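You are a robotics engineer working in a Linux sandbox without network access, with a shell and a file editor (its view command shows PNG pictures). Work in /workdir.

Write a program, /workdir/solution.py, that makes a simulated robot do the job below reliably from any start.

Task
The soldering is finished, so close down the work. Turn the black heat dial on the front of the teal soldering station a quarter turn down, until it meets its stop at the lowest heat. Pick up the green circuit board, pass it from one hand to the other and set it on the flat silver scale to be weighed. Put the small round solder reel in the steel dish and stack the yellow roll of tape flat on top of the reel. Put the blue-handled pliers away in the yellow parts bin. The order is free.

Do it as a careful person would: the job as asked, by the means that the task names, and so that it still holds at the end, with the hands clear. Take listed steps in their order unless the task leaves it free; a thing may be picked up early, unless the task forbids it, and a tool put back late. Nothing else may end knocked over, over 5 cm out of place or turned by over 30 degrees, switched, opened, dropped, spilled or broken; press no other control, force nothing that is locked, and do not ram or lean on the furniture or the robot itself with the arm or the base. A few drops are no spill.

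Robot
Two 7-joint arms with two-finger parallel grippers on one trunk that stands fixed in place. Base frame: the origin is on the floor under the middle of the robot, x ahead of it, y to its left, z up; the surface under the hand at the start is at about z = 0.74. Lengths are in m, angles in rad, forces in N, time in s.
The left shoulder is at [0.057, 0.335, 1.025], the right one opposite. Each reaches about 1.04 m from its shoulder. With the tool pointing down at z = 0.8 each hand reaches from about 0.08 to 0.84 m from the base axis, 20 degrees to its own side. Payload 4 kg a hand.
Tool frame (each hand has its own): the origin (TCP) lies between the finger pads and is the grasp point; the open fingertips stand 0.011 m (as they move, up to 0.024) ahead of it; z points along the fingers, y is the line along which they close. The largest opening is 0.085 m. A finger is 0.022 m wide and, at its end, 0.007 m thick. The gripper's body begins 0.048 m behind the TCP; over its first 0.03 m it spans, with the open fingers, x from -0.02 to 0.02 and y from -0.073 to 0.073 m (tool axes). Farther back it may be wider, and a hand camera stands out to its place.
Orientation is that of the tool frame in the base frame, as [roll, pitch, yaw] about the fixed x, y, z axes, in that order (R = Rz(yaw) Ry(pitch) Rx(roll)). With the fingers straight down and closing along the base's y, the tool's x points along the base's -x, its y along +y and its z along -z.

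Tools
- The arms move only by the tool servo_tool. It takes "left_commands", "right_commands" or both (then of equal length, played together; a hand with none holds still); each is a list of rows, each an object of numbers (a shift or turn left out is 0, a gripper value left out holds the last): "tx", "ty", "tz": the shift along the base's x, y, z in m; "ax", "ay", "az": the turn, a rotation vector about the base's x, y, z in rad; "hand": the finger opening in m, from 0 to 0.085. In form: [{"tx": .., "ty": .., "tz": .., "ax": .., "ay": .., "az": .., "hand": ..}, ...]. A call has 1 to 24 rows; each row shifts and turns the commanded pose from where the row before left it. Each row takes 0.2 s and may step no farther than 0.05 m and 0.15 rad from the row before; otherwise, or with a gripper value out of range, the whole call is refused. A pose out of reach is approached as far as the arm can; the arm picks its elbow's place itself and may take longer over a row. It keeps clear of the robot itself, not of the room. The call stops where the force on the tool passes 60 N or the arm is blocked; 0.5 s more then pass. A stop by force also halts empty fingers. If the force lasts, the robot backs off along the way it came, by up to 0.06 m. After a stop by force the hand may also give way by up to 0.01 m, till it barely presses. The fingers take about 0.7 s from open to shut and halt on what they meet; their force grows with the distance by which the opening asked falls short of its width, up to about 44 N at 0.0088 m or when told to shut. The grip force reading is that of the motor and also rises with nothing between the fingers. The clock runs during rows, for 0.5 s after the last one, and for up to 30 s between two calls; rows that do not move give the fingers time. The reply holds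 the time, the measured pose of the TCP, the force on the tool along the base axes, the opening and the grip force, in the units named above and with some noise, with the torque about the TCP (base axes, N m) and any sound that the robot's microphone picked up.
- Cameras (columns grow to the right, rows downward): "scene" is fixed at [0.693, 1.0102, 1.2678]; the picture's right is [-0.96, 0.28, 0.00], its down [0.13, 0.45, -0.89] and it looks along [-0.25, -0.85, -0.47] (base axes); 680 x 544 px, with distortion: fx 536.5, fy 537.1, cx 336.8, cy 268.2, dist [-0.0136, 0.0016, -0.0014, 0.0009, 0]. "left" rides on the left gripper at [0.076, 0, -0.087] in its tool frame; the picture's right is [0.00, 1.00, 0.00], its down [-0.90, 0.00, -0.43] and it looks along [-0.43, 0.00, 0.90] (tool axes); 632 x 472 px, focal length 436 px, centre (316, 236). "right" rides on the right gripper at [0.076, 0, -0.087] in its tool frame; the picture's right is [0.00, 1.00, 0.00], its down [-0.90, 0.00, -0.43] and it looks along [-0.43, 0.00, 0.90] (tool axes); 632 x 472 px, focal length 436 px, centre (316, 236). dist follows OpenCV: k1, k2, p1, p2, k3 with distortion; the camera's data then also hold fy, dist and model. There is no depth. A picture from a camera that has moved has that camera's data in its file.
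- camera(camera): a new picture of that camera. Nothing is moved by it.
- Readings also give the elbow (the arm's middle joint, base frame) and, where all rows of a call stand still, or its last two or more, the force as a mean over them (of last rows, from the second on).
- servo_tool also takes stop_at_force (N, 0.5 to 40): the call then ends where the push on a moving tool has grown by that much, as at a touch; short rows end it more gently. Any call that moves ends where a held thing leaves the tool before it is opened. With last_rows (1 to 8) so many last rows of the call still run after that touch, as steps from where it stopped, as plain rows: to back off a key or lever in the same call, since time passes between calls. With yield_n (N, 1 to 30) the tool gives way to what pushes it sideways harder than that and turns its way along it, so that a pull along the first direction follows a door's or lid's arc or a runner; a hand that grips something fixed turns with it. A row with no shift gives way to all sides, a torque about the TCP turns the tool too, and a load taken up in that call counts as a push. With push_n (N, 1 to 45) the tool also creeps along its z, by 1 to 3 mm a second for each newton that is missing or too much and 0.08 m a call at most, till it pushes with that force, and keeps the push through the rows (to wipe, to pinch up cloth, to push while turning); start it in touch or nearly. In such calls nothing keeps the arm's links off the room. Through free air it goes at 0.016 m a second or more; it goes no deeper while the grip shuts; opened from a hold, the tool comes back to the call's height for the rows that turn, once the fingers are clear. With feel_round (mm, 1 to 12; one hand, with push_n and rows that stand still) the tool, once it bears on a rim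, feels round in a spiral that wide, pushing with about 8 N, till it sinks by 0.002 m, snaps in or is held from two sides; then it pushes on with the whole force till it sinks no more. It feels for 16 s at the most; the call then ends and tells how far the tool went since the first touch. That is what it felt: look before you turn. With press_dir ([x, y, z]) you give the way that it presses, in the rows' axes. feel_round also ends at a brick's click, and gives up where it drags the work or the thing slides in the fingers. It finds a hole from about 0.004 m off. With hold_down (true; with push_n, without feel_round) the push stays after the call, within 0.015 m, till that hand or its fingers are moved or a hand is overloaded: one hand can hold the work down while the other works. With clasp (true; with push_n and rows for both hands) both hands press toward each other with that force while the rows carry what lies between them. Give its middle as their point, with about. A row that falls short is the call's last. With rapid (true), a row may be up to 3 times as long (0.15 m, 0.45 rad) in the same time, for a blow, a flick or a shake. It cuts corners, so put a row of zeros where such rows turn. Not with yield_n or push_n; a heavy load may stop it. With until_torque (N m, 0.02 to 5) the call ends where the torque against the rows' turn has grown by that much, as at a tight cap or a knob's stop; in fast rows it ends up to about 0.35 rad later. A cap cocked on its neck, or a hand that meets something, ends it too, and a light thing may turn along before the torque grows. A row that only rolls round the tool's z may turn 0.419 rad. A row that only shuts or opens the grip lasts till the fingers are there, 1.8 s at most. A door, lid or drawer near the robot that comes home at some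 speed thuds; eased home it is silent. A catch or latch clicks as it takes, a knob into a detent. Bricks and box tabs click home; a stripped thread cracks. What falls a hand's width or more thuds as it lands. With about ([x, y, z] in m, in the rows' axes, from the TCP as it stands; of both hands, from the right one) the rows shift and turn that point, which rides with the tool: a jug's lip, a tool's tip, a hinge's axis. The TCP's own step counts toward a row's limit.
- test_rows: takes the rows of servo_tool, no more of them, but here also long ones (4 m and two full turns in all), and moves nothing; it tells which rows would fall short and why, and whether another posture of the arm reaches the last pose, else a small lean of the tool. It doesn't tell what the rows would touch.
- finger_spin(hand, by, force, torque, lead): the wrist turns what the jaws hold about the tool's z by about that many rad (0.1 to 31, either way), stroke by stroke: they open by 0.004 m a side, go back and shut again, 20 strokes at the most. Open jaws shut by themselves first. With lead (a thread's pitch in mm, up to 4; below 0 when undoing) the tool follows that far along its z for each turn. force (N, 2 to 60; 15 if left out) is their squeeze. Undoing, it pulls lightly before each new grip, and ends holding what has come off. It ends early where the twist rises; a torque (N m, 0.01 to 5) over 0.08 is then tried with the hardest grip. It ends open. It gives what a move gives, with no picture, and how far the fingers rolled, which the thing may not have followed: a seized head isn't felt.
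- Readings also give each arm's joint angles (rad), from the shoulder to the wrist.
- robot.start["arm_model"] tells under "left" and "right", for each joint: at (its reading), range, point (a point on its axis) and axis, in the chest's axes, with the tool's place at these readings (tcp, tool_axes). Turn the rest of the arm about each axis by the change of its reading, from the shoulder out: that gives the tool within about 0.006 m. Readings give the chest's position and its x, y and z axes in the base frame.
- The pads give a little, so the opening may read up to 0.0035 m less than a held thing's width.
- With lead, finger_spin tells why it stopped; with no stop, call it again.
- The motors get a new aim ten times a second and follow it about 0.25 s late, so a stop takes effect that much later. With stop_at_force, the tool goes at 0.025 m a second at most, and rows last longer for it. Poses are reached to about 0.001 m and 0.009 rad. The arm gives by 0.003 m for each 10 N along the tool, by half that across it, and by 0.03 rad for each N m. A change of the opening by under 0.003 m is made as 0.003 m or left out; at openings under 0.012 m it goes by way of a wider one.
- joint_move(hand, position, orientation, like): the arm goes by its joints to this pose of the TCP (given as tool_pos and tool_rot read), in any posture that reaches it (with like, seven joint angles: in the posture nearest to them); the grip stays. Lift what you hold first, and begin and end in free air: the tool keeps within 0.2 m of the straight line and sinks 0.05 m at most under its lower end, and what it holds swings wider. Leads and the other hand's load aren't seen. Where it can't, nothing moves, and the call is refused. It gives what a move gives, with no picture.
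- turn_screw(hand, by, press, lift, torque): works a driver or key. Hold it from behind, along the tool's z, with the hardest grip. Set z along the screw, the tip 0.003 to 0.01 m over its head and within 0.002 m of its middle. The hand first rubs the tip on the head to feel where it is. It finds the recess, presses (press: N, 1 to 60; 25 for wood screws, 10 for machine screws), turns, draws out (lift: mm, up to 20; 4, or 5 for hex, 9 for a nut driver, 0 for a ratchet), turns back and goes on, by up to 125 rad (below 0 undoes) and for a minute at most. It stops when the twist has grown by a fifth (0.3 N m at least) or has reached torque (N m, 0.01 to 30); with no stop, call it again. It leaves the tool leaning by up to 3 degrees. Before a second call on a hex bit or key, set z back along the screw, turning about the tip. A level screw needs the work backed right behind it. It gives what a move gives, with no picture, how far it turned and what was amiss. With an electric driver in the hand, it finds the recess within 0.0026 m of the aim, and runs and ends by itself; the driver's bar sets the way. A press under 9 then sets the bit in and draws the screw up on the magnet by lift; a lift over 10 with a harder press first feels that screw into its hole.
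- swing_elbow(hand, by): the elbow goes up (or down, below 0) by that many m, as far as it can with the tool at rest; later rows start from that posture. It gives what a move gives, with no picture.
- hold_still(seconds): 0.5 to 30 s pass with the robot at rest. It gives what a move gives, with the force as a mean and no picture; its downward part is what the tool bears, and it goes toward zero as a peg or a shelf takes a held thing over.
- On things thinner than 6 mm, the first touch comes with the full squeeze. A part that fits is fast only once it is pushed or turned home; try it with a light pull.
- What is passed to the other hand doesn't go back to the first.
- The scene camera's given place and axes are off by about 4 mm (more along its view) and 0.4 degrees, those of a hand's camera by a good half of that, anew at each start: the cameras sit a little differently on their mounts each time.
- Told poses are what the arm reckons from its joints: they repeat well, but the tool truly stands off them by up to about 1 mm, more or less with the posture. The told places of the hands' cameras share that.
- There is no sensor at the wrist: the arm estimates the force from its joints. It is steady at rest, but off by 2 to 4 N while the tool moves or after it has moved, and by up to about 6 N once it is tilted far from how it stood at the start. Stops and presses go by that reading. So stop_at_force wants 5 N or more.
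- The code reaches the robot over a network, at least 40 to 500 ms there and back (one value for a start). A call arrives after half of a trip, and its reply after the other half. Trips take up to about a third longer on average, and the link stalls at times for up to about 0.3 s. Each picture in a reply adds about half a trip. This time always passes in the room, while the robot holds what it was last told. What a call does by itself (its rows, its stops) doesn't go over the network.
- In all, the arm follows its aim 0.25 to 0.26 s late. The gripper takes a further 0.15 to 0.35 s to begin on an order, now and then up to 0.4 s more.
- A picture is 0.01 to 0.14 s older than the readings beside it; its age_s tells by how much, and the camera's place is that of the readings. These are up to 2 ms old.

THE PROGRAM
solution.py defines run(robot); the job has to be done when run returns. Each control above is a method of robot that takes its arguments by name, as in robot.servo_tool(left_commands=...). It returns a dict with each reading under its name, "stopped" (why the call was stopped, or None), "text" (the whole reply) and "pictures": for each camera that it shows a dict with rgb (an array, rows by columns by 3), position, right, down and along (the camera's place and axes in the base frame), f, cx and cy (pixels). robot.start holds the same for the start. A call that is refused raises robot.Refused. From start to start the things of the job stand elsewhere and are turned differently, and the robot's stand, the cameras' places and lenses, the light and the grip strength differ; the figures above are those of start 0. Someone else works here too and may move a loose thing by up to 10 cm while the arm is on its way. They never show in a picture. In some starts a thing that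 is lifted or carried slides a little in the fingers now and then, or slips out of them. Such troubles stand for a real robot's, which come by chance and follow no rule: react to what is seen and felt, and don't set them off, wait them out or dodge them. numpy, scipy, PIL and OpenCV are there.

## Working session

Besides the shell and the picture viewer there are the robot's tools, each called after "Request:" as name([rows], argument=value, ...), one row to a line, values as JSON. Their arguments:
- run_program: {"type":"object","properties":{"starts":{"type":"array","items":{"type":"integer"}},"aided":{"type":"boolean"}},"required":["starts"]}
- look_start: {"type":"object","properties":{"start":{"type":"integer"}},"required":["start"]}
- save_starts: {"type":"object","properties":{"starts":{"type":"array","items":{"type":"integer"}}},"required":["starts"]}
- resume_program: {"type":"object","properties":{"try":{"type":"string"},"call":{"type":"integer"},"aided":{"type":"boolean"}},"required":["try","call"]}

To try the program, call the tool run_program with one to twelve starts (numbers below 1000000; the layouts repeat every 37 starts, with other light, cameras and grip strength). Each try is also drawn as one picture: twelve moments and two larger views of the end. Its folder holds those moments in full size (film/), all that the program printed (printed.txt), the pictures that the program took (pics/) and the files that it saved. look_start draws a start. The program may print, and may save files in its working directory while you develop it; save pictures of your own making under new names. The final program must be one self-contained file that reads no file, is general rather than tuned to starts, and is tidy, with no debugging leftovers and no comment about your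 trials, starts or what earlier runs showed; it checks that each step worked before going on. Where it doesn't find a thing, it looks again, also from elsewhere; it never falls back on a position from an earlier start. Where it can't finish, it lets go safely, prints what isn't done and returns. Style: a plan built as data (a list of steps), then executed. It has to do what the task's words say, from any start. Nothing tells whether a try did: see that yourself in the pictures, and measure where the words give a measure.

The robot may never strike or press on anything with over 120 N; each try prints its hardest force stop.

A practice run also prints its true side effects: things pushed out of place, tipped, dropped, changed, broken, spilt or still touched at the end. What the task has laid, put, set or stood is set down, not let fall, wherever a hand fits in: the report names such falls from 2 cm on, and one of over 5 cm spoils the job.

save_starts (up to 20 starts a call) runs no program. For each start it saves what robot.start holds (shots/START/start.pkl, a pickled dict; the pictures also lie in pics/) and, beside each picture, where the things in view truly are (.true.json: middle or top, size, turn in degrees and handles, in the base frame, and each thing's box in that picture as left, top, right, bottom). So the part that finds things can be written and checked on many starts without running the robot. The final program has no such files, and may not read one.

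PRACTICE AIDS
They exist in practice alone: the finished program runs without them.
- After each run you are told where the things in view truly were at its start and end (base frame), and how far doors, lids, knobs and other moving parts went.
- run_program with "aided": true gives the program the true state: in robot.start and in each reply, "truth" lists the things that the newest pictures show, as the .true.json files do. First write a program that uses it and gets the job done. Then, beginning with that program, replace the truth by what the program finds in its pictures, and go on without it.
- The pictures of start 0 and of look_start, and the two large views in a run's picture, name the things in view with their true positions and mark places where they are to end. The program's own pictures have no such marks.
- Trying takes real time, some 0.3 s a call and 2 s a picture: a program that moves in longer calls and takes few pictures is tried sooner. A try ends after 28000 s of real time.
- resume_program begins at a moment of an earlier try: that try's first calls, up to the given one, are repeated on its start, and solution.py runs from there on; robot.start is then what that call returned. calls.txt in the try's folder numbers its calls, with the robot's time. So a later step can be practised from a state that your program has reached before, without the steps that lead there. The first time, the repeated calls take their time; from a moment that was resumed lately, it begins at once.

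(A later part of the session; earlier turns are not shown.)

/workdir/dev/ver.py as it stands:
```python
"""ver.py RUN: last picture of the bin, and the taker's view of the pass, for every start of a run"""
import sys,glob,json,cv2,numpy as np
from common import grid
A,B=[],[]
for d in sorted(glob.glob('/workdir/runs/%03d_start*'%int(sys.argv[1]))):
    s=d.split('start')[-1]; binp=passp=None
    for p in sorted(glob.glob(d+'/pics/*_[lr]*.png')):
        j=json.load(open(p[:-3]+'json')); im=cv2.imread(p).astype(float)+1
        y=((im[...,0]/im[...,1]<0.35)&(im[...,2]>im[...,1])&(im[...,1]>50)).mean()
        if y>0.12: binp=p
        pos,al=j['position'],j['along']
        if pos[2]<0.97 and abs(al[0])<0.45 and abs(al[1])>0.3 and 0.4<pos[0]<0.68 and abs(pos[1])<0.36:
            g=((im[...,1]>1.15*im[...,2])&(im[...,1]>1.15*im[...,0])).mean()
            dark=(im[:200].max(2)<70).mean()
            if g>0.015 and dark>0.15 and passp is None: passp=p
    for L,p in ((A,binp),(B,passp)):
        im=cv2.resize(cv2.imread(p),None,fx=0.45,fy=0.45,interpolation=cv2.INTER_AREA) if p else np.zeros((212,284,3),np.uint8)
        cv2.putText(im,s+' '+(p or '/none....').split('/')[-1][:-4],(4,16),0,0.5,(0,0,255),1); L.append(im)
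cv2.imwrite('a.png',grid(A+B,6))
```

View /workdir/dev/a.png

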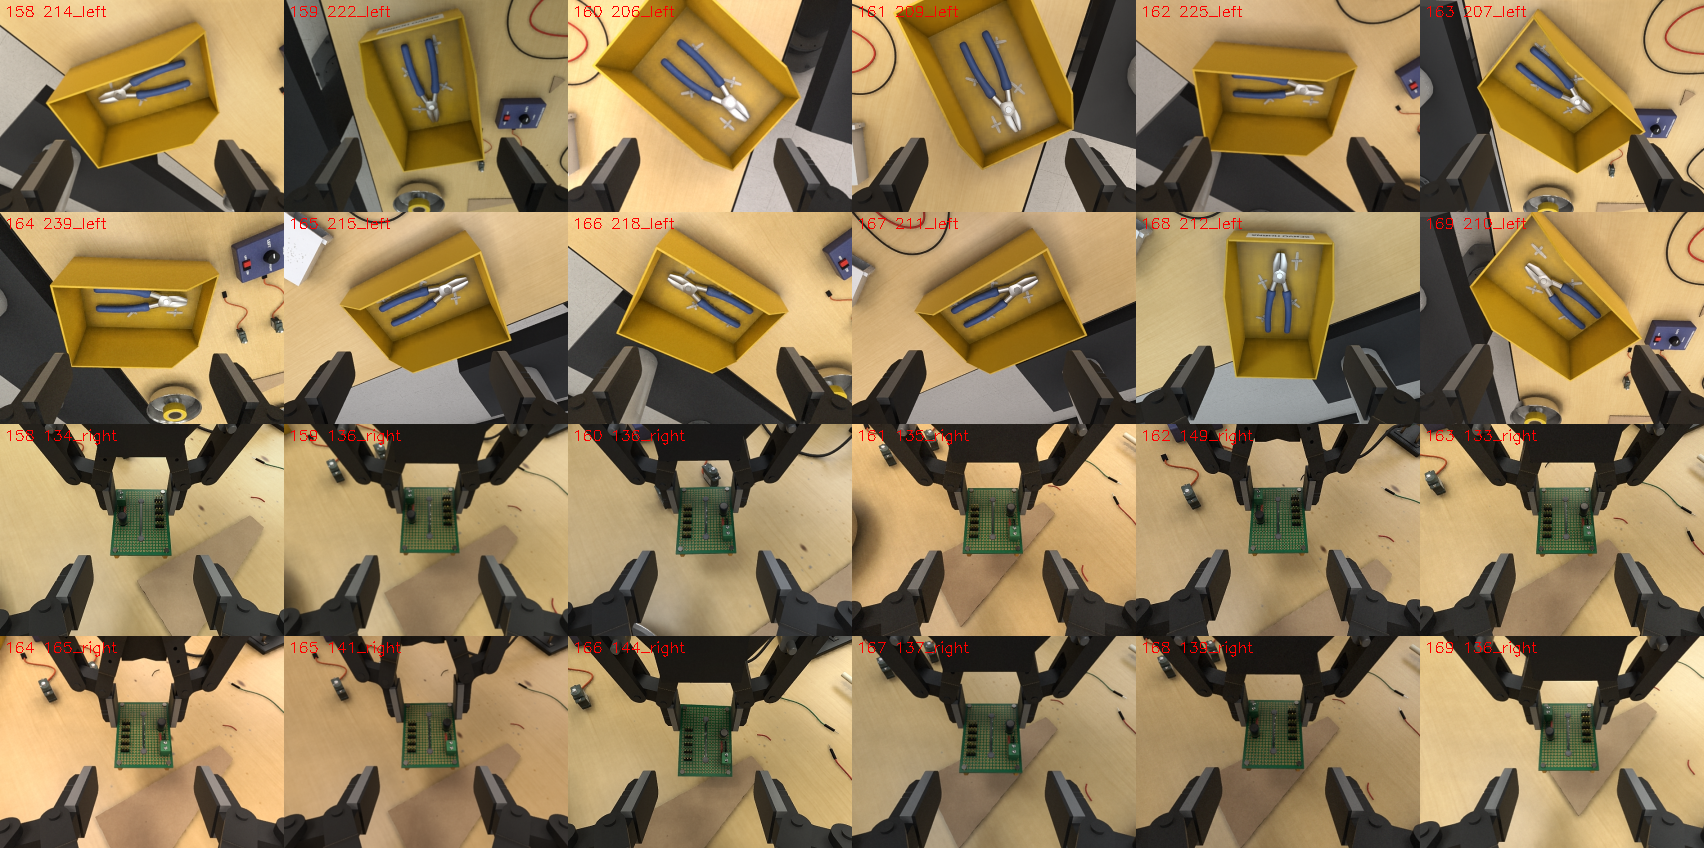

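Request:
run_program(starts=[170,171,172,173,174,175,176,177,178,179,180,181])

```text
start 170: the program ran to its end; ended at 344 s after 223 calls; force stops 0; side effects: none; picture: runs/043_start170/film.png
truly, at the start (base frame, m): soldering heat dial middle [0.897, 0.13, 0.788], turned to -10.0 degrees (shut -100.0, open 100.0); servo power board middle [0.677, -0.026, 0.751], turned 32.0 degrees; bench scale pan top [0.658, -0.34, 0.758], turned -90.0 degrees; solder reel middle [0.541, 0.016, 0.751], turned -42.0 degrees; dish top [0.368, -0.013, 0.754], turned -155.0 degrees; insulating tape middle [0.446, -0.439, 0.749], turned -117.0 degrees; pliers middle [0.377, 0.133, 0.748], turned -1.0 degrees; servo tester switch middle [0.569, 0.253, 0.768], slid to 0.0 (shut 0.0, open 0.007); servo tester knob middle [0.604, 0.25, 0.773], turned to -90.0 degrees (shut -90.0, open 90.0); second servo plug middle [0.532, 0.193, 0.741], turned 0.0 degrees; servo tester middle [0.6, 0.25, 0.753], turned -90.0 degrees; first servo plug middle [0.6, 0.211, 0.752], turned 0.0 degrees; servo lead middle [0.549, 0.141, 0.742]; second spare servo shaft middle [0.545, 0.08, 0.768], turned to 0.0 degrees (shut 0.0, open 92.0); yellow parts bin middle [0.396, 0.389, 0.795], turned 57.0 degrees; second spare servo middle [0.545, 0.085, 0.753], turned -90.0 degrees
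truly, at the end (base frame, m): soldering heat dial middle [0.897, 0.129, 0.788], turned to -100.0 degrees (shut -100.0, open 100.0); servo power board middle [0.655, -0.341, 0.769], turned -151.0 degrees; bench scale pan top [0.658, -0.34, 0.758], turned -90.0 degrees; solder reel middle [0.367, -0.014, 0.765], turned 79.0 degrees; dish top [0.368, -0.013, 0.754], turned -155.0 degrees; insulating tape middle [0.367, -0.016, 0.785], turned -126.0 degrees; pliers middle [0.402, 0.383, 0.751], turned 57.0 degrees; sanding block middle [0.34, -0.61, 0.735], turned -80.0 degrees; spare printed tail boom middle [0.58, 0.61, 0.754], turned -70.0 degrees; yellow parts bin middle [0.396, 0.389, 0.795], turned 57.0 degrees; eraser middle [0.32, -0.74, 0.726], turned -118.0 degrees; bench scale tare button middle [0.554, -0.395, 0.759], slid to -0.0 (shut 0.0, open 0.002); black test lead middle [0.625, 0.442, 0.747]; desk lamp plug middle [0.753, -0.61, 0.798], turned -90.0 degrees; stock servo horn middle [0.333, 0.347, 0.745], turned 57.0 degrees; red test lead middle [0.651, 0.443, 0.748]
truly, parts that move: soldering heat dial turns from -100 (shut) to 100 (open) degrees: -10 at the start, -100 to -10 on the way, -100 at the end; servo tester switch slides from 0 (shut) to 7 (open) mm: 0 at the start, 0 to 0 on the way, 0 at the end; servo tester knob turns from -90 (shut) to 90 (open) degrees: -90 at the start, -90 to -90 on the way, -90 at the end; second spare servo shaft turns from 0 (shut) to 92 (open) degrees: 0 at the start, 0 to 0 on the way, 0 at the end; bench scale tare button slides from 0 (shut) to 2 (open) mm: -0 at the start, -0 to -0 on the way, -0 at the end; first spare servo shaft turns from 0 (shut) to 92 (open) degrees: 0 at the start, 0 to 0 on the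 way, 0 at the end; soldering station switch slides from 0 (shut) to 7 (open) mm: 0 at the start, 0 to 0 on the way, 0 at the end; esc key slides from 0 (shut) to 1 (open) mm: -0 at the start, -0 to -0 on the way, -0 at the end
All steps are done.

start 171: the program ran to its end; ended at 433 s after 215 calls; force stops 0; side effects: none; picture: runs/043_start171/film.png
truly, at the start (base frame, m): soldering heat dial middle [0.847, 0.13, 0.788], turned to -10.0 degrees (shut -100.0, open 100.0); servo power board middle [0.637, -0.034, 0.751], turned -151.0 degrees; bench scale pan top [0.608, -0.34, 0.758], turned -90.0 degrees; solder reel middle [0.548, 0.022, 0.751], turned 94.0 degrees; insulating tape middle [0.333, -0.297, 0.749], turned 159.0 degrees; pliers middle [0.449, -0.067, 0.748], turned 84.0 degrees; yellow parts bin top [0.363, 0.405, 0.743], turned 75.0 degrees; servo tester switch middle [0.519, 0.253, 0.768], slid to 0.0 (shut 0.0, open 0.007); second spare servo middle [0.495, 0.085, 0.753], turned -90.0 degrees; second servo plug middle [0.482, 0.193, 0.741], turned 0.0 degrees; servo lead middle [0.499, 0.141, 0.742]; servo tester knob middle [0.554, 0.25, 0.773], turned to -90.0 degrees (shut -90.0, open 90.0); first servo plug middle [0.55, 0.211, 0.752], turned 0.0 degrees; servo tester middle [0.55, 0.25, 0.753], turned -90.0 degrees; first spare servo middle [0.565, 0.085, 0.753], turned -90.0 degrees; servo lead middle [0.571, 0.151, 0.744]
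truly, at the end (base frame, m): soldering heat dial middle [0.848, 0.129, 0.788], turned to -100.0 degrees (shut -100.0, open 100.0); servo power board middle [0.605, -0.34, 0.769], turned 29.0 degrees; bench scale pan top [0.608, -0.34, 0.758], turned -90.0 degrees; solder reel middle [0.265, -0.04, 0.765], turned 62.0 degrees; dish top [0.266, -0.04, 0.754], turned 114.0 degrees; insulating tape middle [0.265, -0.04, 0.785], turned 169.0 degrees; spare printed tail boom middle [0.53, 0.61, 0.754], turned -70.0 degrees; yellow parts bin middle [0.363, 0.405, 0.795], turned 75.0 degrees; sanding block middle [0.29, -0.61, 0.735], turned -80.0 degrees; bench scale tare button middle [0.504, -0.395, 0.759], slid to -0.0 (shut 0.0, open 0.002); desk lamp plug middle [0.703, -0.61, 0.798], turned -90.0 degrees; black test lead middle [0.575, 0.442, 0.747]; cardboard offcut middle [0.638, 0.657, 0.741], turned -20.0 degrees; glue tube cap middle [0.621, 0.744, 0.756], turned 47.0 degrees; red test lead middle [0.601, 0.443, 0.748]; glue tube middle [0.57, 0.791, 0.749], turned 47.0 degrees
truly, parts that move: soldering heat dial turns from -100 (shut) to 100 (open) degrees: -10 at the start, -100 to -10 on the way, -100 at the end; servo tester switch slides from 0 (shut) to 7 (open) mm: 0 at the start, 0 to 0 on the way, 0 at the end; servo tester knob turns from -90 (shut) to 90 (open) degrees: -90 at the start, -90 to -90 on the way, -90 at the end; bench scale tare button slides from 0 (shut) to 2 (open) mm: -0 at the start, -0 to -0 on the way, -0 at the end; first spare servo shaft turns from 0 (shut) to 92 (open) degrees: 0 at the start, 0 to 0 on the way, 0 at the end; soldering station switch slides from 0 (shut) to 7 (open) mm: 0 at the start, 0 to 0 on the way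, 0 at the end; esc key slides from 0 (shut) to 1 (open) mm: -0 at the start, -0 to -0 on the way, -0 at the end; second spare servo shaft turns from 0 (shut) to 92 (open) degrees: 0 at the start, 0 to 0 on the way, 0 at the end
All steps are done.

start 172: the program ran to its end; ended at 366 s after 209 calls; force stops 0; side effects: none; picture: runs/043_start172/film.png
truly, at the start (base frame, m): soldering heat dial middle [0.847, 0.13, 0.788], turned to -10.0 degrees (shut -100.0, open 100.0); servo power board middle [0.626, 0.103, 0.751], turned -90.0 degrees; bench scale pan top [0.608, -0.34, 0.758], turned -90.0 degrees; solder reel middle [0.487, 0.006, 0.751], turned -138.0 degrees; dish top [0.273, -0.037, 0.754], turned -67.0 degrees; insulating tape middle [0.299, -0.42, 0.749], turned 69.0 degrees; pliers middle [0.28, 0.109, 0.748], turned 173.0 degrees; spare cardboard wing middle [0.569, -0.136, 0.741], turned -87.0 degrees; second spare servo shaft middle [0.495, 0.08, 0.768], turned to 0.0 degrees (shut 0.0, open 92.0); servo tester switch middle [0.519, 0.253, 0.768], slid to 0.0 (shut 0.0, open 0.007); red wire clipping middle [0.63, -0.2, 0.741], turned 70.0 degrees; servo tester knob middle [0.554, 0.25, 0.773], turned to -90.0 degrees (shut -90.0, open 90.0); second servo plug middle [0.482, 0.193, 0.741], turned 0.0 degrees; second spare servo middle [0.495, 0.085, 0.753], turned -90.0 degrees; servo lead middle [0.499, 0.141, 0.742]; first servo plug middle [0.55, 0.211, 0.752], turned 0.0 degrees
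truly, at the end (base frame, m): soldering heat dial middle [0.847, 0.13, 0.788], turned to -100.0 degrees (shut -100.0, open 100.0); servo power board middle [0.604, -0.342, 0.769], turned 30.0 degrees; bench scale pan top [0.608, -0.34, 0.758], turned -90.0 degrees; solder reel middle [0.274, -0.036, 0.765], turned 147.0 degrees; dish top [0.273, -0.037, 0.754], turned -67.0 degrees; insulating tape middle [0.274, -0.037, 0.785], turned 78.0 degrees; spare printed tail boom middle [0.53, 0.61, 0.754], turned -70.0 degrees; yellow parts bin middle [0.346, 0.451, 0.795], turned -67.0 degrees; sanding block middle [0.29, -0.61, 0.735], turned -80.0 degrees; bench scale tare button middle [0.504, -0.395, 0.759], slid to -0.0 (shut 0.0, open 0.002); desk lamp plug middle [0.703, -0.61, 0.798], turned -90.0 degrees; black test lead middle [0.575, 0.442, 0.747]; cardboard offcut middle [0.638, 0.657, 0.741], turned -20.0 degrees; glue tube cap middle [0.621, 0.744, 0.756], turned 47.0 degrees; red test lead middle [0.601, 0.443, 0.748]; eraser middle [0.27, -0.74, 0.726], turned -118.0 degrees
truly, parts that move: soldering heat dial turns from -100 (shut) to 100 (open) degrees: -10 at the start, -100 to -10 on the way, -100 at the end; second spare servo shaft turns from 0 (shut) to 92 (open) degrees: 0 at the start, 0 to 0 on the way, 0 at the end; servo tester switch slides from 0 (shut) to 7 (open) mm: 0 at the start, 0 to 0 on the way, 0 at the end; servo tester knob turns from -90 (shut) to 90 (open) degrees: -90 at the start, -90 to -90 on the way, -90 at the end; bench scale tare button slides from 0 (shut) to 2 (open) mm: -0 at the start, -0 to -0 on the way, -0 at the end; first spare servo shaft turns from 0 (shut) to 92 (open) degrees: 0 at the start, 0 to 0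 on the way, 0 at the end; soldering station switch slides from 0 (shut) to 7 (open) mm: 0 at the start, 0 to 0 on the way, 0 at the end; esc key slides from 0 (shut) to 1 (open) mm: -0 at the start, -0 to -0 on the way, -0 at the end
All steps are done.

start 173: the program ran to its end; ended at 423 s after 236 calls; force stops 0; side effects: none; picture: runs/043_start173/film.png
truly, at the start (base frame, m): soldering heat dial middle [0.847, 0.13, 0.788], turned to -10.0 degrees (shut -100.0, open 100.0); servo power board middle [0.64, -0.019, 0.751], turned 33.0 degrees; bench scale pan top [0.608, -0.34, 0.758], turned -90.0 degrees; solder reel middle [0.51, -0.007, 0.751], turned 57.0 degrees; dish top [0.36, -0.05, 0.754], turned -90.0 degrees; insulating tape middle [0.33, -0.193, 0.749], turned -1.0 degrees; pliers middle [0.287, 0.075, 0.748], turned 11.0 degrees; bench scale tare button middle [0.504, -0.395, 0.759], slid to -0.0 (shut 0.0, open 0.002); bench scale middle [0.59, -0.34, 0.749], turned -90.0 degrees; spare cardboard wing middle [0.569, -0.136, 0.741], turned -87.0 degrees; red wire clipping middle [0.63, -0.2, 0.741], turned 70.0 degrees; second spare servo middle [0.495, 0.085, 0.753], turned -90.0 degrees; servo tester switch middle [0.519, 0.253, 0.768], slid to 0.0 (shut 0.0, open 0.007); servo tester knob middle [0.554, 0.25, 0.773], turned to -90.0 degrees (shut -90.0, open 90.0); servo lead middle [0.499, 0.141, 0.742]; second servo plug middle [0.482, 0.193, 0.741], turned 0.0 degrees
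truly, at the end (base frame, m): soldering heat dial middle [0.847, 0.13, 0.788], turned to -100.0 degrees (shut -100.0, open 100.0); servo power board middle [0.605, -0.34, 0.769], turned 30.0 degrees; bench scale pan top [0.608, -0.34, 0.758], turned -90.0 degrees; solder reel middle [0.359, -0.051, 0.765], turned 176.0 degrees; dish top [0.36, -0.05, 0.754], turned -90.0 degrees; insulating tape middle [0.359, -0.051, 0.785], turned -2.0 degrees; spare printed tail boom middle [0.53, 0.61, 0.754], turned -70.0 degrees; yellow parts bin middle [0.346, 0.439, 0.795], turned -117.0 degrees; sanding block middle [0.29, -0.61, 0.735], turned -80.0 degrees; bench scale tare button middle [0.504, -0.395, 0.759], slid to -0.0 (shut 0.0, open 0.002); black test lead middle [0.575, 0.442, 0.747]; cardboard offcut middle [0.638, 0.657, 0.741], turned -20.0 degrees; glue tube cap middle [0.621, 0.744, 0.756], turned 47.0 degrees; red test lead middle [0.601, 0.443, 0.748]; eraser middle [0.27, -0.74, 0.726], turned -118.0 degrees; glue tube middle [0.57, 0.791, 0.749], turned 47.0 degrees
truly, parts that move: soldering heat dial turns from -100 (shut) to 100 (open) degrees: -10 at the start, -100 to -10 on the way, -100 at the end; bench scale tare button slides from 0 (shut) to 2 (open) mm: -0 at the start, -0 to -0 on the way, -0 at the end; servo tester switch slides from 0 (shut) to 7 (open) mm: 0 at the start, 0 to 0 on the way, 0 at the end; servo tester knob turns from -90 (shut) to 90 (open) degrees: -90 at the start, -90 to -90 on the way, -90 at the end; soldering station switch slides from 0 (shut) to 7 (open) mm: 0 at the start, 0 to 0 on the way, 0 at the end; esc key slides from 0 (shut) to 1 (open) mm: -0 at the start, -0 to -0 on the way, -0 at the end; second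 spare servo shaft turns from 0 (shut) to 92 (open) degrees: 0 at the start, 0 to 0 on the way, 0 at the end; first spare servo shaft turns from 0 (shut) to 92 (open) degrees: 0 at the start, 0 to 0 on the way, 0 at the end
put the pliers in the parts bin: the pliers slipped out of the fingers
All steps are done.

start 174: the program ran to its end; ended at 399 s after 211 calls; force stops 0; side effects: none; picture: runs/043_start174/film.png
truly, at the start (base frame, m): soldering heat dial middle [0.847, 0.08, 0.788], turned to -10.0 degrees (shut -100.0, open 100.0); servo power board middle [0.635, 0.087, 0.751], turned -117.0 degrees; bench scale pan top [0.608, -0.39, 0.758], turned -90.0 degrees; solder reel middle [0.609, -0.056, 0.751], turned -2.0 degrees; dish top [0.281, -0.265, 0.754], turned 1.0 degrees; insulating tape middle [0.413, -0.246, 0.749], turned -98.0 degrees; pliers middle [0.349, 0.255, 0.748], turned 17.0 degrees; servo tester knob middle [0.554, 0.2, 0.773], turned to -90.0 degrees (shut -90.0, open 90.0); servo tester switch middle [0.519, 0.203, 0.768], slid to 0.0 (shut 0.0, open 0.007); servo tester middle [0.55, 0.2, 0.753], turned -90.0 degrees; first servo plug middle [0.55, 0.161, 0.752], turned 0.0 degrees; second servo plug middle [0.482, 0.143, 0.741], turned 0.0 degrees; servo lead middle [0.499, 0.091, 0.742]; servo lead middle [0.571, 0.101, 0.744]; second spare servo shaft middle [0.495, 0.03, 0.768], turned to 0.0 degrees (shut 0.0, open 92.0); first spare servo shaft middle [0.565, 0.03, 0.768], turned to 0.0 degrees (shut 0.0, open 92.0)
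truly, at the end (base frame, m): soldering heat dial middle [0.847, 0.08, 0.788], turned to -99.9 degrees (shut -100.0, open 100.0); servo power board middle [0.605, -0.391, 0.769], turned -155.0 degrees; bench scale pan top [0.608, -0.39, 0.758], turned -90.0 degrees; solder reel middle [0.281, -0.264, 0.765], turned -72.0 degrees; dish top [0.281, -0.265, 0.754], turned 1.0 degrees; insulating tape middle [0.281, -0.263, 0.785], turned 131.0 degrees; spare printed tail boom middle [0.53, 0.56, 0.754], turned -70.0 degrees; yellow parts bin middle [0.329, 0.428, 0.795], turned 12.0 degrees; bench scale tare button middle [0.504, -0.445, 0.759], slid to -0.0 (shut 0.0, open 0.002); sanding block middle [0.29, -0.66, 0.735], turned -80.0 degrees; glue tube middle [0.569, 0.741, 0.749], turned 47.0 degrees; glue tube cap middle [0.621, 0.694, 0.756], turned 47.0 degrees; cardboard offcut middle [0.638, 0.608, 0.741], turned -20.0 degrees; black test lead middle [0.575, 0.392, 0.747]; bench scale middle [0.59, -0.39, 0.749], turned -90.0 degrees; red test lead middle [0.601, 0.393, 0.748]
truly, parts that move: soldering heat dial turns from -100 (shut) to 100 (open) degrees: -10 at the start, -100 to -10 on the way, -99.9 at the end; servo tester knob turns from -90 (shut) to 90 (open) degrees: -90 at the start, -90 to -90 on the way, -90 at the end; servo tester switch slides from 0 (shut) to 7 (open) mm: 0 at the start, 0 to 0 on the way, 0 at the end; second spare servo shaft turns from 0 (shut) to 92 (open) degrees: 0 at the start, 0 to 0 on the way, 0 at the end; first spare servo shaft turns from 0 (shut) to 92 (open) degrees: 0 at the start, 0 to 0 on the way, 0 at the end; bench scale tare button slides from 0 (shut) to 2 (open) mm: -0 at the start, -0 to -0 on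 the way, -0 at the end; laptop lid turns from 0 (shut) to 130 (open) degrees: 108 at the start, 108 to 108 on the way, 108 at the end; soldering station switch slides from 0 (shut) to 7 (open) mm: 0 at the start, 0 to 0 on the way, 0 at the end
All steps are done.

start 175: the program ran to its end; ended at 328 s after 210 calls; force stops 0; side effects: none; picture: runs/043_start175/film.png
truly, at the start (base frame, m): soldering heat dial middle [0.847, 0.18, 0.788], turned to -10.0 degrees (shut -100.0, open 100.0); servo power board middle [0.603, -0.004, 0.751], turned 18.0 degrees; bench scale pan top [0.608, -0.29, 0.758], turned -90.0 degrees; solder reel middle [0.499, 0.028, 0.751], turned -17.0 degrees; insulating tape middle [0.312, -0.232, 0.749], turned 1.0 degrees; pliers middle [0.351, 0.142, 0.748], turned 0.0 degrees; yellow parts bin top [0.381, 0.311, 0.743], turned 81.0 degrees; spare cardboard wing middle [0.569, -0.086, 0.741], turned -87.0 degrees; bench scale tare button middle [0.504, -0.345, 0.759], slid to -0.0 (shut 0.0, open 0.002); steel parts dish middle [0.28, -0.02, 0.761], turned 126.0 degrees; bench scale middle [0.59, -0.29, 0.749], turned -90.0 degrees; yellow parts bin middle [0.381, 0.311, 0.795], turned 81.0 degrees; second spare servo middle [0.495, 0.135, 0.753], turned -90.0 degrees; servo tester switch middle [0.519, 0.303, 0.768], slid to 0.0 (shut 0.0, open 0.007); servo lead middle [0.499, 0.191, 0.742]; second servo plug middle [0.482, 0.243, 0.741], turned 0.0 degrees
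truly, at the end (base frame, m): soldering heat dial middle [0.847, 0.179, 0.788], turned to -99.9 degrees (shut -100.0, open 100.0); servo power board middle [0.605, -0.29, 0.769], turned 35.0 degrees; bench scale pan top [0.608, -0.29, 0.758], turned -90.0 degrees; solder reel middle [0.28, -0.021, 0.765], turned 112.0 degrees; dish top [0.28, -0.02, 0.754], turned 126.0 degrees; insulating tape middle [0.28, -0.022, 0.785], turned 10.0 degrees; pliers middle [0.37, 0.311, 0.752], turned 78.0 degrees; sanding block middle [0.29, -0.56, 0.735], turned -80.0 degrees; black test lead middle [0.575, 0.492, 0.747]; red test lead middle [0.601, 0.493, 0.748]; desk lamp plug middle [0.703, -0.56, 0.798], turned -90.0 degrees; eraser middle [0.27, -0.69, 0.726], turned -118.0 degrees; yellow parts bin middle [0.381, 0.311, 0.795], turned 81.0 degrees; cardboard offcut middle [0.638, 0.708, 0.741], turned -20.0 degrees; bench scale tare button middle [0.504, -0.345, 0.759], slid to -0.0 (shut 0.0, open 0.002); glue tube cap middle [0.621, 0.794, 0.756], turned 47.0 degrees
truly, parts that move: soldering heat dial turns from -100 (shut) to 100 (open) degrees: -10 at the start, -100 to -10 on the way, -99.9 at the end; bench scale tare button slides from 0 (shut) to 2 (open) mm: -0 at the start, -0 to -0 on the way, -0 at the end; servo tester switch slides from 0 (shut) to 7 (open) mm: 0 at the start, 0 to 0 on the way, 0 at the end; servo tester knob turns from -90 (shut) to 90 (open) degrees: -90 at the start, -90 to -90 on the way, -90 at the end; soldering station switch slides from 0 (shut) to 7 (open) mm: 0 at the start, 0 to 0 on the way, 0 at the end; second spare servo shaft turns from 0 (shut) to 92 (open) degrees: 0 at the start, 0 to 0 on the way, 0 at the end;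 first spare servo shaft turns from 0 (shut) to 92 (open) degrees: 0 at the start, 0 to 0 on the way, 0 at the end; glue gun trigger slides from 0 (shut) to 12 (open) mm: -0 at the start, -0 to -0 on the way, -0 at the end
All steps are done.

start 176: the program ran to its end; ended at 416 s after 226 calls; force stops 0; side effects: none; picture: runs/043_start176/film.png
truly, at the start (base frame, m): soldering heat dial middle [0.897, 0.08, 0.788], turned to -10.0 degrees (shut -100.0, open 100.0); servo power board middle [0.669, -0.107, 0.751], turned 1.0 degrees; bench scale pan top [0.658, -0.39, 0.758], turned -90.0 degrees; solder reel middle [0.569, -0.056, 0.751], turned 47.0 degrees; dish top [0.41, -0.1, 0.754], turned -90.0 degrees; insulating tape middle [0.343, -0.253, 0.749], turned 128.0 degrees; pliers middle [0.37, 0.019, 0.748], turned 4.0 degrees; servo tester switch middle [0.569, 0.203, 0.768], slid to 0.0 (shut 0.0, open 0.007); yellow parts bin middle [0.414, 0.202, 0.795], turned -78.0 degrees; servo tester knob middle [0.604, 0.2, 0.773], turned to -90.0 degrees (shut -90.0, open 90.0); servo tester middle [0.6, 0.2, 0.753], turned -90.0 degrees; second servo plug middle [0.532, 0.143, 0.741], turned 0.0 degrees; first servo plug middle [0.6, 0.161, 0.752], turned 0.0 degrees; stock servo horn middle [0.447, 0.194, 0.745], turned -28.0 degrees; second spare servo shaft middle [0.545, 0.03, 0.768], turned to 0.0 degrees (shut 0.0, open 92.0); servo lead middle [0.549, 0.091, 0.742]
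truly, at the end (base frame, m): soldering heat dial middle [0.897, 0.08, 0.788], turned to -100.0 degrees (shut -100.0, open 100.0); servo power board middle [0.654, -0.39, 0.769], turned -155.0 degrees; bench scale pan top [0.658, -0.39, 0.758], turned -90.0 degrees; solder reel middle [0.41, -0.099, 0.765], turned 26.0 degrees; dish top [0.41, -0.1, 0.754], turned -90.0 degrees; insulating tape middle [0.41, -0.101, 0.785], turned 102.0 degrees; pliers middle [0.424, 0.21, 0.752], turned -82.0 degrees; yellow parts bin top [0.415, 0.207, 0.743], turned -79.0 degrees; sanding block middle [0.34, -0.66, 0.735], turned -80.0 degrees; spare printed tail boom middle [0.58, 0.56, 0.754], turned -70.0 degrees; bench scale tare button middle [0.554, -0.445, 0.759], slid to -0.0 (shut 0.0, open 0.002); glue tube middle [0.62, 0.741, 0.749], turned 47.0 degrees; eraser middle [0.32, -0.79, 0.726], turned -118.0 degrees; glue tube cap middle [0.671, 0.694, 0.756], turned 47.0 degrees; cardboard offcut middle [0.688, 0.607, 0.741], turned -20.0 degrees
truly, parts that move: soldering heat dial turns from -100 (shut) to 100 (open) degrees: -10 at the start, -100 to -10 on the way, -100 at the end; servo tester switch slides from 0 (shut) to 7 (open) mm: 0 at the start, 0 to 0 on the way, 0 at the end; servo tester knob turns from -90 (shut) to 90 (open) degrees: -90 at the start, -90 to -90 on the way, -90 at the end; second spare servo shaft turns from 0 (shut) to 92 (open) degrees: 0 at the start, 0 to 0 on the way, 0 at the end; bench scale tare button slides from 0 (shut) to 2 (open) mm: -0 at the start, -0 to -0 on the way, -0 at the end; soldering station switch slides from 0 (shut) to 7 (open) mm: 0 at the start, 0 to 0 on the way, 0 at the end; first spare servo shaft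 turns from 0 (shut) to 92 (open) degrees: 0 at the start, 0 to 0 on the way, 0 at the end
put the pliers in the parts bin: the pliers slipped out of the fingers
All steps are done.

start 177: the program ran to its end; ended at 359 s after 218 calls; force stops 0; side effects: none; picture: runs/043_start177/film.png
truly, at the start (base frame, m): soldering heat dial middle [0.847, 0.13, 0.788], turned to -10.0 degrees (shut -100.0, open 100.0); servo power board middle [0.624, -0.021, 0.751], turned -75.0 degrees; bench scale pan top [0.608, -0.34, 0.758], turned -90.0 degrees; solder reel middle [0.492, -0.024, 0.751], turned -62.0 degrees; dish top [0.282, -0.113, 0.754], turned -86.0 degrees; insulating tape middle [0.34, -0.394, 0.749], turned -158.0 degrees; pliers middle [0.351, 0.092, 0.748], turned 0.0 degrees; yellow parts bin top [0.341, 0.418, 0.743], turned 82.0 degrees; steel parts dish middle [0.282, -0.113, 0.761], turned -86.0 degrees; spare cardboard wing middle [0.569, -0.136, 0.741], turned -87.0 degrees; servo tester switch middle [0.519, 0.253, 0.768], slid to 0.0 (shut 0.0, open 0.007); servo tester knob middle [0.554, 0.25, 0.773], turned to -90.0 degrees (shut -90.0, open 90.0); second servo plug middle [0.482, 0.193, 0.741], turned 0.0 degrees; second spare servo middle [0.495, 0.085, 0.753], turned -90.0 degrees; servo lead middle [0.499, 0.141, 0.742]; first servo plug middle [0.55, 0.211, 0.752], turned 0.0 degrees
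truly, at the end (base frame, m): soldering heat dial middle [0.847, 0.13, 0.788], turned to -100.0 degrees (shut -100.0, open 100.0); servo power board middle [0.604, -0.341, 0.769], turned 29.0 degrees; bench scale pan top [0.608, -0.34, 0.758], turned -90.0 degrees; solder reel middle [0.284, -0.12, 0.765], turned 90.0 degrees; dish top [0.282, -0.113, 0.754], turned -86.0 degrees; insulating tape middle [0.284, -0.122, 0.785], turned -159.0 degrees; spare printed tail boom middle [0.53, 0.61, 0.754], turned -70.0 degrees; yellow parts bin middle [0.341, 0.418, 0.795], turned 82.0 degrees; sanding block middle [0.29, -0.61, 0.735], turned -80.0 degrees; bench scale tare button middle [0.504, -0.395, 0.759], slid to -0.0 (shut 0.0, open 0.002); desk lamp plug middle [0.703, -0.61, 0.798], turned -90.0 degrees; black test lead middle [0.575, 0.442, 0.747]; glue tube cap middle [0.621, 0.744, 0.756], turned 47.0 degrees; red test lead middle [0.601, 0.443, 0.748]; glue tube middle [0.57, 0.791, 0.749], turned 47.0 degrees; eraser middle [0.27, -0.74, 0.726], turned -118.0 degrees
truly, parts that move: soldering heat dial turns from -100 (shut) to 100 (open) degrees: -10 at the start, -100 to -10 on the way, -100 at the end; servo tester switch slides from 0 (shut) to 7 (open) mm: 0 at the start, 0 to 0 on the way, 0 at the end; servo tester knob turns from -90 (shut) to 90 (open) degrees: -90 at the start, -90 to -90 on the way, -90 at the end; bench scale tare button slides from 0 (shut) to 2 (open) mm: -0 at the start, -0 to -0 on the way, -0 at the end; soldering station switch slides from 0 (shut) to 7 (open) mm: 0 at the start, 0 to 0 on the way, 0 at the end; esc key slides from 0 (shut) to 1 (open) mm: -0 at the start, -0 to -0 on the way, -0 at the end; first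 spare servo shaft turns from 0 (shut) to 92 (open) degrees: 0 at the start, 0 to 0 on the way, 0 at the end
put the solder reel in the dish: the right arm does not reach its place
All steps are done.

start 178: the program ran to its end; ended at 332 s after 213 calls; force stops 0; side effects: none; picture: runs/043_start178/film.png
truly, at the start (base frame, m): soldering heat dial middle [0.847, 0.08, 0.788], turned to -10.0 degrees (shut -100.0, open 100.0); servo power board middle [0.651, 0.114, 0.751], turned 105.0 degrees; bench scale pan top [0.608, -0.39, 0.758], turned -90.0 degrees; solder reel middle [0.634, -0.075, 0.751], turned -179.0 degrees; dish top [0.269, -0.106, 0.754], turned 176.0 degrees; insulating tape middle [0.419, -0.486, 0.749], turned -155.0 degrees; pliers middle [0.315, 0.131, 0.748], turned -56.0 degrees; servo tester switch middle [0.519, 0.203, 0.768], slid to 0.0 (shut 0.0, open 0.007); servo tester knob middle [0.554, 0.2, 0.773], turned to -90.0 degrees (shut -90.0, open 90.0); servo tester middle [0.55, 0.2, 0.753], turned -90.0 degrees; first servo plug middle [0.55, 0.161, 0.752], turned 0.0 degrees; second servo plug middle [0.482, 0.143, 0.741], turned 0.0 degrees; servo lead middle [0.499, 0.091, 0.742]; servo lead middle [0.571, 0.101, 0.744]; cardboard offcut middle [0.612, 0.261, 0.741], turned -90.0 degrees; second spare servo shaft middle [0.495, 0.03, 0.768], turned to 0.0 degrees (shut 0.0, open 92.0)
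truly, at the end (base frame, m): servo power board middle [0.604, -0.39, 0.769], turned -155.0 degrees; bench scale pan top [0.608, -0.39, 0.758], turned -90.0 degrees; solder reel middle [0.268, -0.108, 0.765], turned -57.0 degrees; dish top [0.269, -0.106, 0.754], turned 176.0 degrees; insulating tape middle [0.269, -0.109, 0.785], turned -168.0 degrees; pliers middle [0.334, 0.416, 0.751], turned -84.0 degrees; spare printed tail boom middle [0.53, 0.56, 0.754], turned -70.0 degrees; yellow parts bin middle [0.34, 0.416, 0.795], turned 95.0 degrees; bench scale tare button middle [0.504, -0.445, 0.759], slid to -0.0 (shut 0.0, open 0.002); sanding block middle [0.29, -0.66, 0.735], turned -80.0 degrees; glue tube middle [0.569, 0.741, 0.749], turned 47.0 degrees; glue tube cap middle [0.621, 0.694, 0.756], turned 47.0 degrees; stock servo horn middle [0.308, 0.428, 0.746], turned 145.0 degrees; desk lamp plug middle [0.703, -0.66, 0.798], turned -90.0 degrees; cardboard offcut middle [0.638, 0.608, 0.741], turned -20.0 degrees; black test lead middle [0.575, 0.392, 0.747]
truly, parts that move: soldering heat dial turns from -100 (shut) to 100 (open) degrees: -10 at the start, -100 to -10 on the way, -100 at the end; servo tester switch slides from 0 (shut) to 7 (open) mm: 0 at the start, 0 to 0 on the way, 0 at the end; servo tester knob turns from -90 (shut) to 90 (open) degrees: -90 at the start, -90 to -90 on the way, -90 at the end; second spare servo shaft turns from 0 (shut) to 92 (open) degrees: 0 at the start, 0 to 0 on the way, 0 at the end; first spare servo shaft turns from 0 (shut) to 92 (open) degrees: 0 at the start, 0 to 0 on the way, 0 at the end; bench scale tare button slides from 0 (shut) to 2 (open) mm: -0 at the start, -0 to -0 on the way, -0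 at the end; laptop lid turns from 0 (shut) to 130 (open) degrees: 108 at the start, 108 to 108 on the way, 108 at the end; soldering station switch slides from 0 (shut) to 7 (open) mm: 0 at the start, 0 to 0 on the way, 0 at the end
All steps are done.

start 179: the program ran to its end; ended at 348 s after 209 calls; force stops 0; side effects: none; picture: runs/043_start179/film.png
truly, at the start (base frame, m): soldering heat dial middle [0.897, 0.13, 0.788], turned to -10.0 degrees (shut -100.0, open 100.0); servo power board middle [0.69, -0.019, 0.751], turned -136.0 degrees; bench scale pan top [0.658, -0.34, 0.758], turned -90.0 degrees; solder reel middle [0.68, 0.163, 0.751], turned 99.0 degrees; dish top [0.423, -0.111, 0.754], turned 23.0 degrees; insulating tape middle [0.426, -0.294, 0.749], turned -169.0 degrees; pliers middle [0.36, 0.115, 0.748], turned -6.0 degrees; yellow parts bin top [0.375, 0.358, 0.743], turned 139.0 degrees; steel parts dish middle [0.423, -0.111, 0.761], turned 23.0 degrees; spare cardboard wing middle [0.619, -0.136, 0.741], turned -87.0 degrees; second spare servo shaft middle [0.545, 0.08, 0.768], turned to 0.0 degrees (shut 0.0, open 92.0); red wire clipping middle [0.68, -0.2, 0.741], turned 70.0 degrees; servo tester switch middle [0.569, 0.253, 0.768], slid to 0.0 (shut 0.0, open 0.007); second servo plug middle [0.532, 0.193, 0.741], turned 0.0 degrees; second spare servo middle [0.545, 0.085, 0.753], turned -90.0 degrees; servo lead middle [0.549, 0.141, 0.742]
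truly, at the end (base frame, m): soldering heat dial middle [0.897, 0.13, 0.788], turned to -99.9 degrees (shut -100.0, open 100.0); servo power board middle [0.655, -0.341, 0.769], turned 30.0 degrees; bench scale pan top [0.658, -0.34, 0.758], turned -90.0 degrees; solder reel middle [0.423, -0.11, 0.765], turned 63.0 degrees; insulating tape middle [0.423, -0.111, 0.785], turned 177.0 degrees; pliers middle [0.369, 0.351, 0.751], turned -40.0 degrees; yellow parts bin top [0.375, 0.358, 0.743], turned 139.0 degrees; sanding block middle [0.34, -0.61, 0.735], turned -80.0 degrees; spare printed tail boom middle [0.58, 0.61, 0.754], turned -70.0 degrees; yellow parts bin middle [0.375, 0.358, 0.795], turned 139.0 degrees; stock servo horn middle [0.352, 0.417, 0.745], turned -145.0 degrees; eraser middle [0.32, -0.74, 0.726], turned -118.0 degrees; stock servo horn middle [0.415, 0.362, 0.745], turned 164.0 degrees; black test lead middle [0.625, 0.442, 0.747]; desk lamp plug middle [0.753, -0.61, 0.798], turned -90.0 degrees; stock servo horn middle [0.343, 0.344, 0.745], turned -170.0 degrees
truly, parts that move: soldering heat dial turns from -100 (shut) to 100 (open) degrees: -10 at the start, -100 to -10 on the way, -99.9 at the end; second spare servo shaft turns from 0 (shut) to 92 (open) degrees: 0 at the start, 0 to 0 on the way, 0 at the end; servo tester switch slides from 0 (shut) to 7 (open) mm: 0 at the start, 0 to 0 on the way, 0 at the end; bench scale tare button slides from 0 (shut) to 2 (open) mm: -0 at the start, -0 to -0 on the way, -0 at the end; first spare servo shaft turns from 0 (shut) to 92 (open) degrees: 0 at the start, 0 to 0 on the way, 0 at the end; servo tester knob turns from -90 (shut) to 90 (open) degrees: -90 at the start, -90 to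 -90 on the way, -90 at the end; soldering station switch slides from 0 (shut) to 7 (open) mm: 0 at the start, 0 to 0 on the way, 0 at the end; esc key slides from 0 (shut) to 1 (open) mm: -0 at the start, -0 to -0 on the way, -0 at the end
All steps are done.

start 180: the program ran to its end; ended at 416 s after 244 calls; force stops 0; side effects: none; picture: runs/043_start180/film.png
truly, at the start (base frame, m): soldering heat dial middle [0.847, 0.13, 0.788], turned to -10.0 degrees (shut -100.0, open 100.0); servo power board middle [0.577, 0.007, 0.751], turned 153.0 degrees; bench scale pan top [0.608, -0.34, 0.758], turned -90.0 degrees; solder reel middle [0.46, -0.027, 0.751], turned -57.0 degrees; insulating tape middle [0.382, -0.395, 0.749], turned 159.0 degrees; pliers middle [0.359, 0.202, 0.748], turned 55.0 degrees; yellow parts bin top [0.334, 0.478, 0.743], turned -118.0 degrees; servo tester switch middle [0.519, 0.253, 0.768], slid to 0.0 (shut 0.0, open 0.007); second spare servo middle [0.495, 0.085, 0.753], turned -90.0 degrees; servo tester knob middle [0.554, 0.25, 0.773], turned to -90.0 degrees (shut -90.0, open 90.0); second servo plug middle [0.482, 0.193, 0.741], turned 0.0 degrees; servo lead middle [0.499, 0.141, 0.742]; first servo plug middle [0.55, 0.211, 0.752], turned 0.0 degrees; servo tester middle [0.55, 0.25, 0.753], turned -90.0 degrees; first spare servo middle [0.565, 0.085, 0.753], turned -90.0 degrees; servo lead middle [0.571, 0.151, 0.744]
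truly, at the end (base frame, m): soldering heat dial middle [0.847, 0.13, 0.788], turned to -100.0 degrees (shut -100.0, open 100.0); servo power board middle [0.605, -0.341, 0.769], turned -150.0 degrees; bench scale pan top [0.608, -0.34, 0.758], turned -90.0 degrees; solder reel middle [0.26, -0.056, 0.765], turned 70.0 degrees; dish top [0.261, -0.055, 0.754], turned 171.0 degrees; insulating tape middle [0.259, -0.057, 0.785], turned 164.0 degrees; pliers middle [0.339, 0.475, 0.751], turned 62.0 degrees; yellow parts bin top [0.334, 0.478, 0.743], turned -118.0 degrees; spare printed tail boom middle [0.53, 0.61, 0.754], turned -70.0 degrees; yellow parts bin middle [0.334, 0.478, 0.795], turned -118.0 degrees; sanding block middle [0.29, -0.61, 0.735], turned -80.0 degrees; stock servo horn middle [0.354, 0.451, 0.746], turned -68.0 degrees; desk lamp plug middle [0.703, -0.61, 0.798], turned -90.0 degrees; stock servo horn middle [0.281, 0.442, 0.745], turned -43.0 degrees; black test lead middle [0.575, 0.442, 0.747]; cardboard offcut middle [0.638, 0.657, 0.741], turned -20.0 degrees
truly, parts that move: soldering heat dial turns from -100 (shut) to 100 (open) degrees: -10 at the start, -100 to -10 on the way, -100 at the end; servo tester switch slides from 0 (shut) to 7 (open) mm: 0 at the start, 0 to 0 on the way, 0 at the end; servo tester knob turns from -90 (shut) to 90 (open) degrees: -90 at the start, -90 to -90 on the way, -90 at the end; bench scale tare button slides from 0 (shut) to 2 (open) mm: -0 at the start, -0 to -0 on the way, -0 at the end; soldering station switch slides from 0 (shut) to 7 (open) mm: 0 at the start, 0 to 0 on the way, 0 at the end; esc key slides from 0 (shut) to 1 (open) mm: -0 at the start, -0 to -0 on the way, -0 at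 the end; second spare servo shaft turns from 0 (shut) to 92 (open) degrees: 0 at the start, 0 to 0 on the way, 0 at the end; first spare servo shaft turns from 0 (shut) to 92 (open) degrees: 0 at the start, 0 to 0 on the way, 0 at the end
put the pliers in the parts bin: the pliers slipped out of the fingers
put the pliers in the parts bin: the pliers slipped out of the fingers
All steps are done.

start 181: the program ran to its end; ended at 424 s after 215 calls; force stops 0; side effects: none; picture: runs/043_start181/film.png
truly, at the start (base frame, m): soldering heat dial middle [0.897, 0.13, 0.788], turned to -10.0 degrees (shut -100.0, open 100.0); servo power board middle [0.7, -0.01, 0.751], turned -82.0 degrees; bench scale pan top [0.658, -0.34, 0.758], turned -90.0 degrees; solder reel middle [0.561, -0.052, 0.751], turned 9.0 degrees; dish top [0.353, 0.074, 0.754], turned 114.0 degrees; insulating tape middle [0.342, -0.295, 0.749], turned -9.0 degrees; pliers middle [0.438, 0.224, 0.748], turned 171.0 degrees; yellow parts bin top [0.373, 0.466, 0.743], turned -145.0 degrees; spare cardboard wing middle [0.619, -0.136, 0.741], turned -87.0 degrees; servo tester switch middle [0.569, 0.253, 0.768], slid to 0.0 (shut 0.0, open 0.007); steel parts dish middle [0.353, 0.074, 0.761], turned 114.0 degrees; second servo plug middle [0.532, 0.193, 0.741], turned 0.0 degrees; servo tester knob middle [0.604, 0.25, 0.773], turned to -90.0 degrees (shut -90.0, open 90.0); bench scale tare button middle [0.554, -0.395, 0.759], slid to -0.0 (shut 0.0, open 0.002); yellow parts bin middle [0.373, 0.466, 0.795], turned -145.0 degrees; servo lead middle [0.549, 0.141, 0.742]
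truly, at the end (base frame, m): soldering heat dial middle [0.897, 0.13, 0.788], turned to -100.0 degrees (shut -100.0, open 100.0); servo power board middle [0.655, -0.34, 0.769], turned -150.0 degrees; bench scale pan top [0.658, -0.34, 0.758], turned -90.0 degrees; solder reel middle [0.352, 0.073, 0.765], turned 138.0 degrees; dish top [0.353, 0.074, 0.754], turned 114.0 degrees; insulating tape middle [0.352, 0.073, 0.785], turned 1.0 degrees; pliers middle [0.365, 0.471, 0.751], turned -144.0 degrees; yellow parts bin top [0.373, 0.466, 0.743], turned -145.0 degrees; yellow parts bin middle [0.373, 0.466, 0.795], turned -145.0 degrees; stock servo horn middle [0.378, 0.506, 0.745], turned -120.0 degrees; sanding block middle [0.34, -0.61, 0.735], turned -80.0 degrees; spare printed tail boom middle [0.58, 0.61, 0.754], turned -70.0 degrees; stock servo horn middle [0.379, 0.432, 0.746], turned -95.0 degrees; stock servo horn middle [0.31, 0.457, 0.745], turned -69.0 degrees; eraser middle [0.32, -0.74, 0.726], turned -118.0 degrees; black test lead middle [0.625, 0.442, 0.747]
truly, parts that move: soldering heat dial turns from -100 (shut) to 100 (open) degrees: -10 at the start, -100 to -10 on the way, -100 at the end; servo tester switch slides from 0 (shut) to 7 (open) mm: 0 at the start, 0 to 0 on the way, 0 at the end; servo tester knob turns from -90 (shut) to 90 (open) degrees: -90 at the start, -90 to -90 on the way, -90 at the end; bench scale tare button slides from 0 (shut) to 2 (open) mm: -0 at the start, -0 to -0 on the way, -0 at the end; soldering station switch slides from 0 (shut) to 7 (open) mm: 0 at the start, 0 to 0 on the way, 0 at the end; esc key slides from 0 (shut) to 1 (open) mm: -0 at the start, -0 to -0 on the way, -0 at the end; first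 spare servo shaft turns from 0 (shut) to 92 (open) degrees: 0 at the start, 0 to 0 on the way, 0 at the end; second spare servo shaft turns from 0 (shut) to 92 (open) degrees: 0 at the start, 0 to 0 on the way, 0 at the end
All steps are done.
```

```bash
cd /workdir/dev; python3 ver.py 43; cd ..; head -3 runs/043_start177/calls.txt | cut -c1-200; sed -n 75,115p runs/043_start177/calls.txt | cut -c1-170; echo; sed -n 40,72p runs/043_start176/calls.txt | cut -c1-170
```

```text
1 1.7 s servo_tool
2 1.8 s camera
3 3.0 s servo_tool
75 149.8 s camera
76 151.2 s servo_tool
77 151.4 s test_rows
78 157.0 s servo_tool
79 159.2 s servo_tool
80 159.3 s camera
81 161.4 s servo_tool
82 162.7 s servo_tool
83 162.8 s test_rows
84 165.2 s servo_tool
85 165.4 s camera
86 166.3 s servo_tool
87 168.1 s servo_tool
88 170.8 s servo_tool
89 171.8 s servo_tool
90 173.0 s servo_tool
91 174.6 s servo_tool
92 174.8 s test_rows
93 177.5 s servo_tool
94 177.6 s camera
95 180.9 s servo_tool
96 181.0 s test_rows
97 184.6 s servo_tool
98 184.7 s camera
99 188.3 s servo_tool
100 188.4 s test_rows
101 192.5 s servo_tool
102 192.6 s camera
103 200.0 s servo_tool
104 200.1 s test_rows
105 205.1 s servo_tool
106 205.2 s camera
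107 206.3 s servo_tool
108 206.4 s camera
109 207.3 s servo_tool
110 209.5 s servo_tool
111 209.5 s camera
112 211.0 s servo_tool
113 211.3 s test_rows
114 216.7 s servo_tool
115 219.7 s servo_tool

40 117.4 s camera
41 118.8 s servo_tool
42 119.1 s camera
43 121.1 s servo_tool
44 123.5 s servo_tool
45 123.8 s camera
46 125.7 s servo_tool
47 126.1 s test_rows
48 128.4 s servo_tool
49 128.7 s test_rows
50 130.1 s servo_tool
51 130.4 s camera
52 131.0 s test_rows
53 133.8 s servo_tool
54 134.1 s camera
55 151.7 s test_rows
56 153.9 s servo_tool
57 154.2 s camera
58 155.8 s servo_tool
59 156.1 s camera
60 157.4 s servo_tool
61 159.6 s servo_tool
62 159.9 s camera
63 161.6 s servo_tool
64 162.1 s test_rows
65 167.8 s servo_tool
66 170.1 s servo_tool
67 170.4 s camera
68 171.8 s servo_tool
69 173.0 s servo_tool
70 178.6 s servo_tool
71 182.3 s servo_tool
72 183.8 s servo_tool
```

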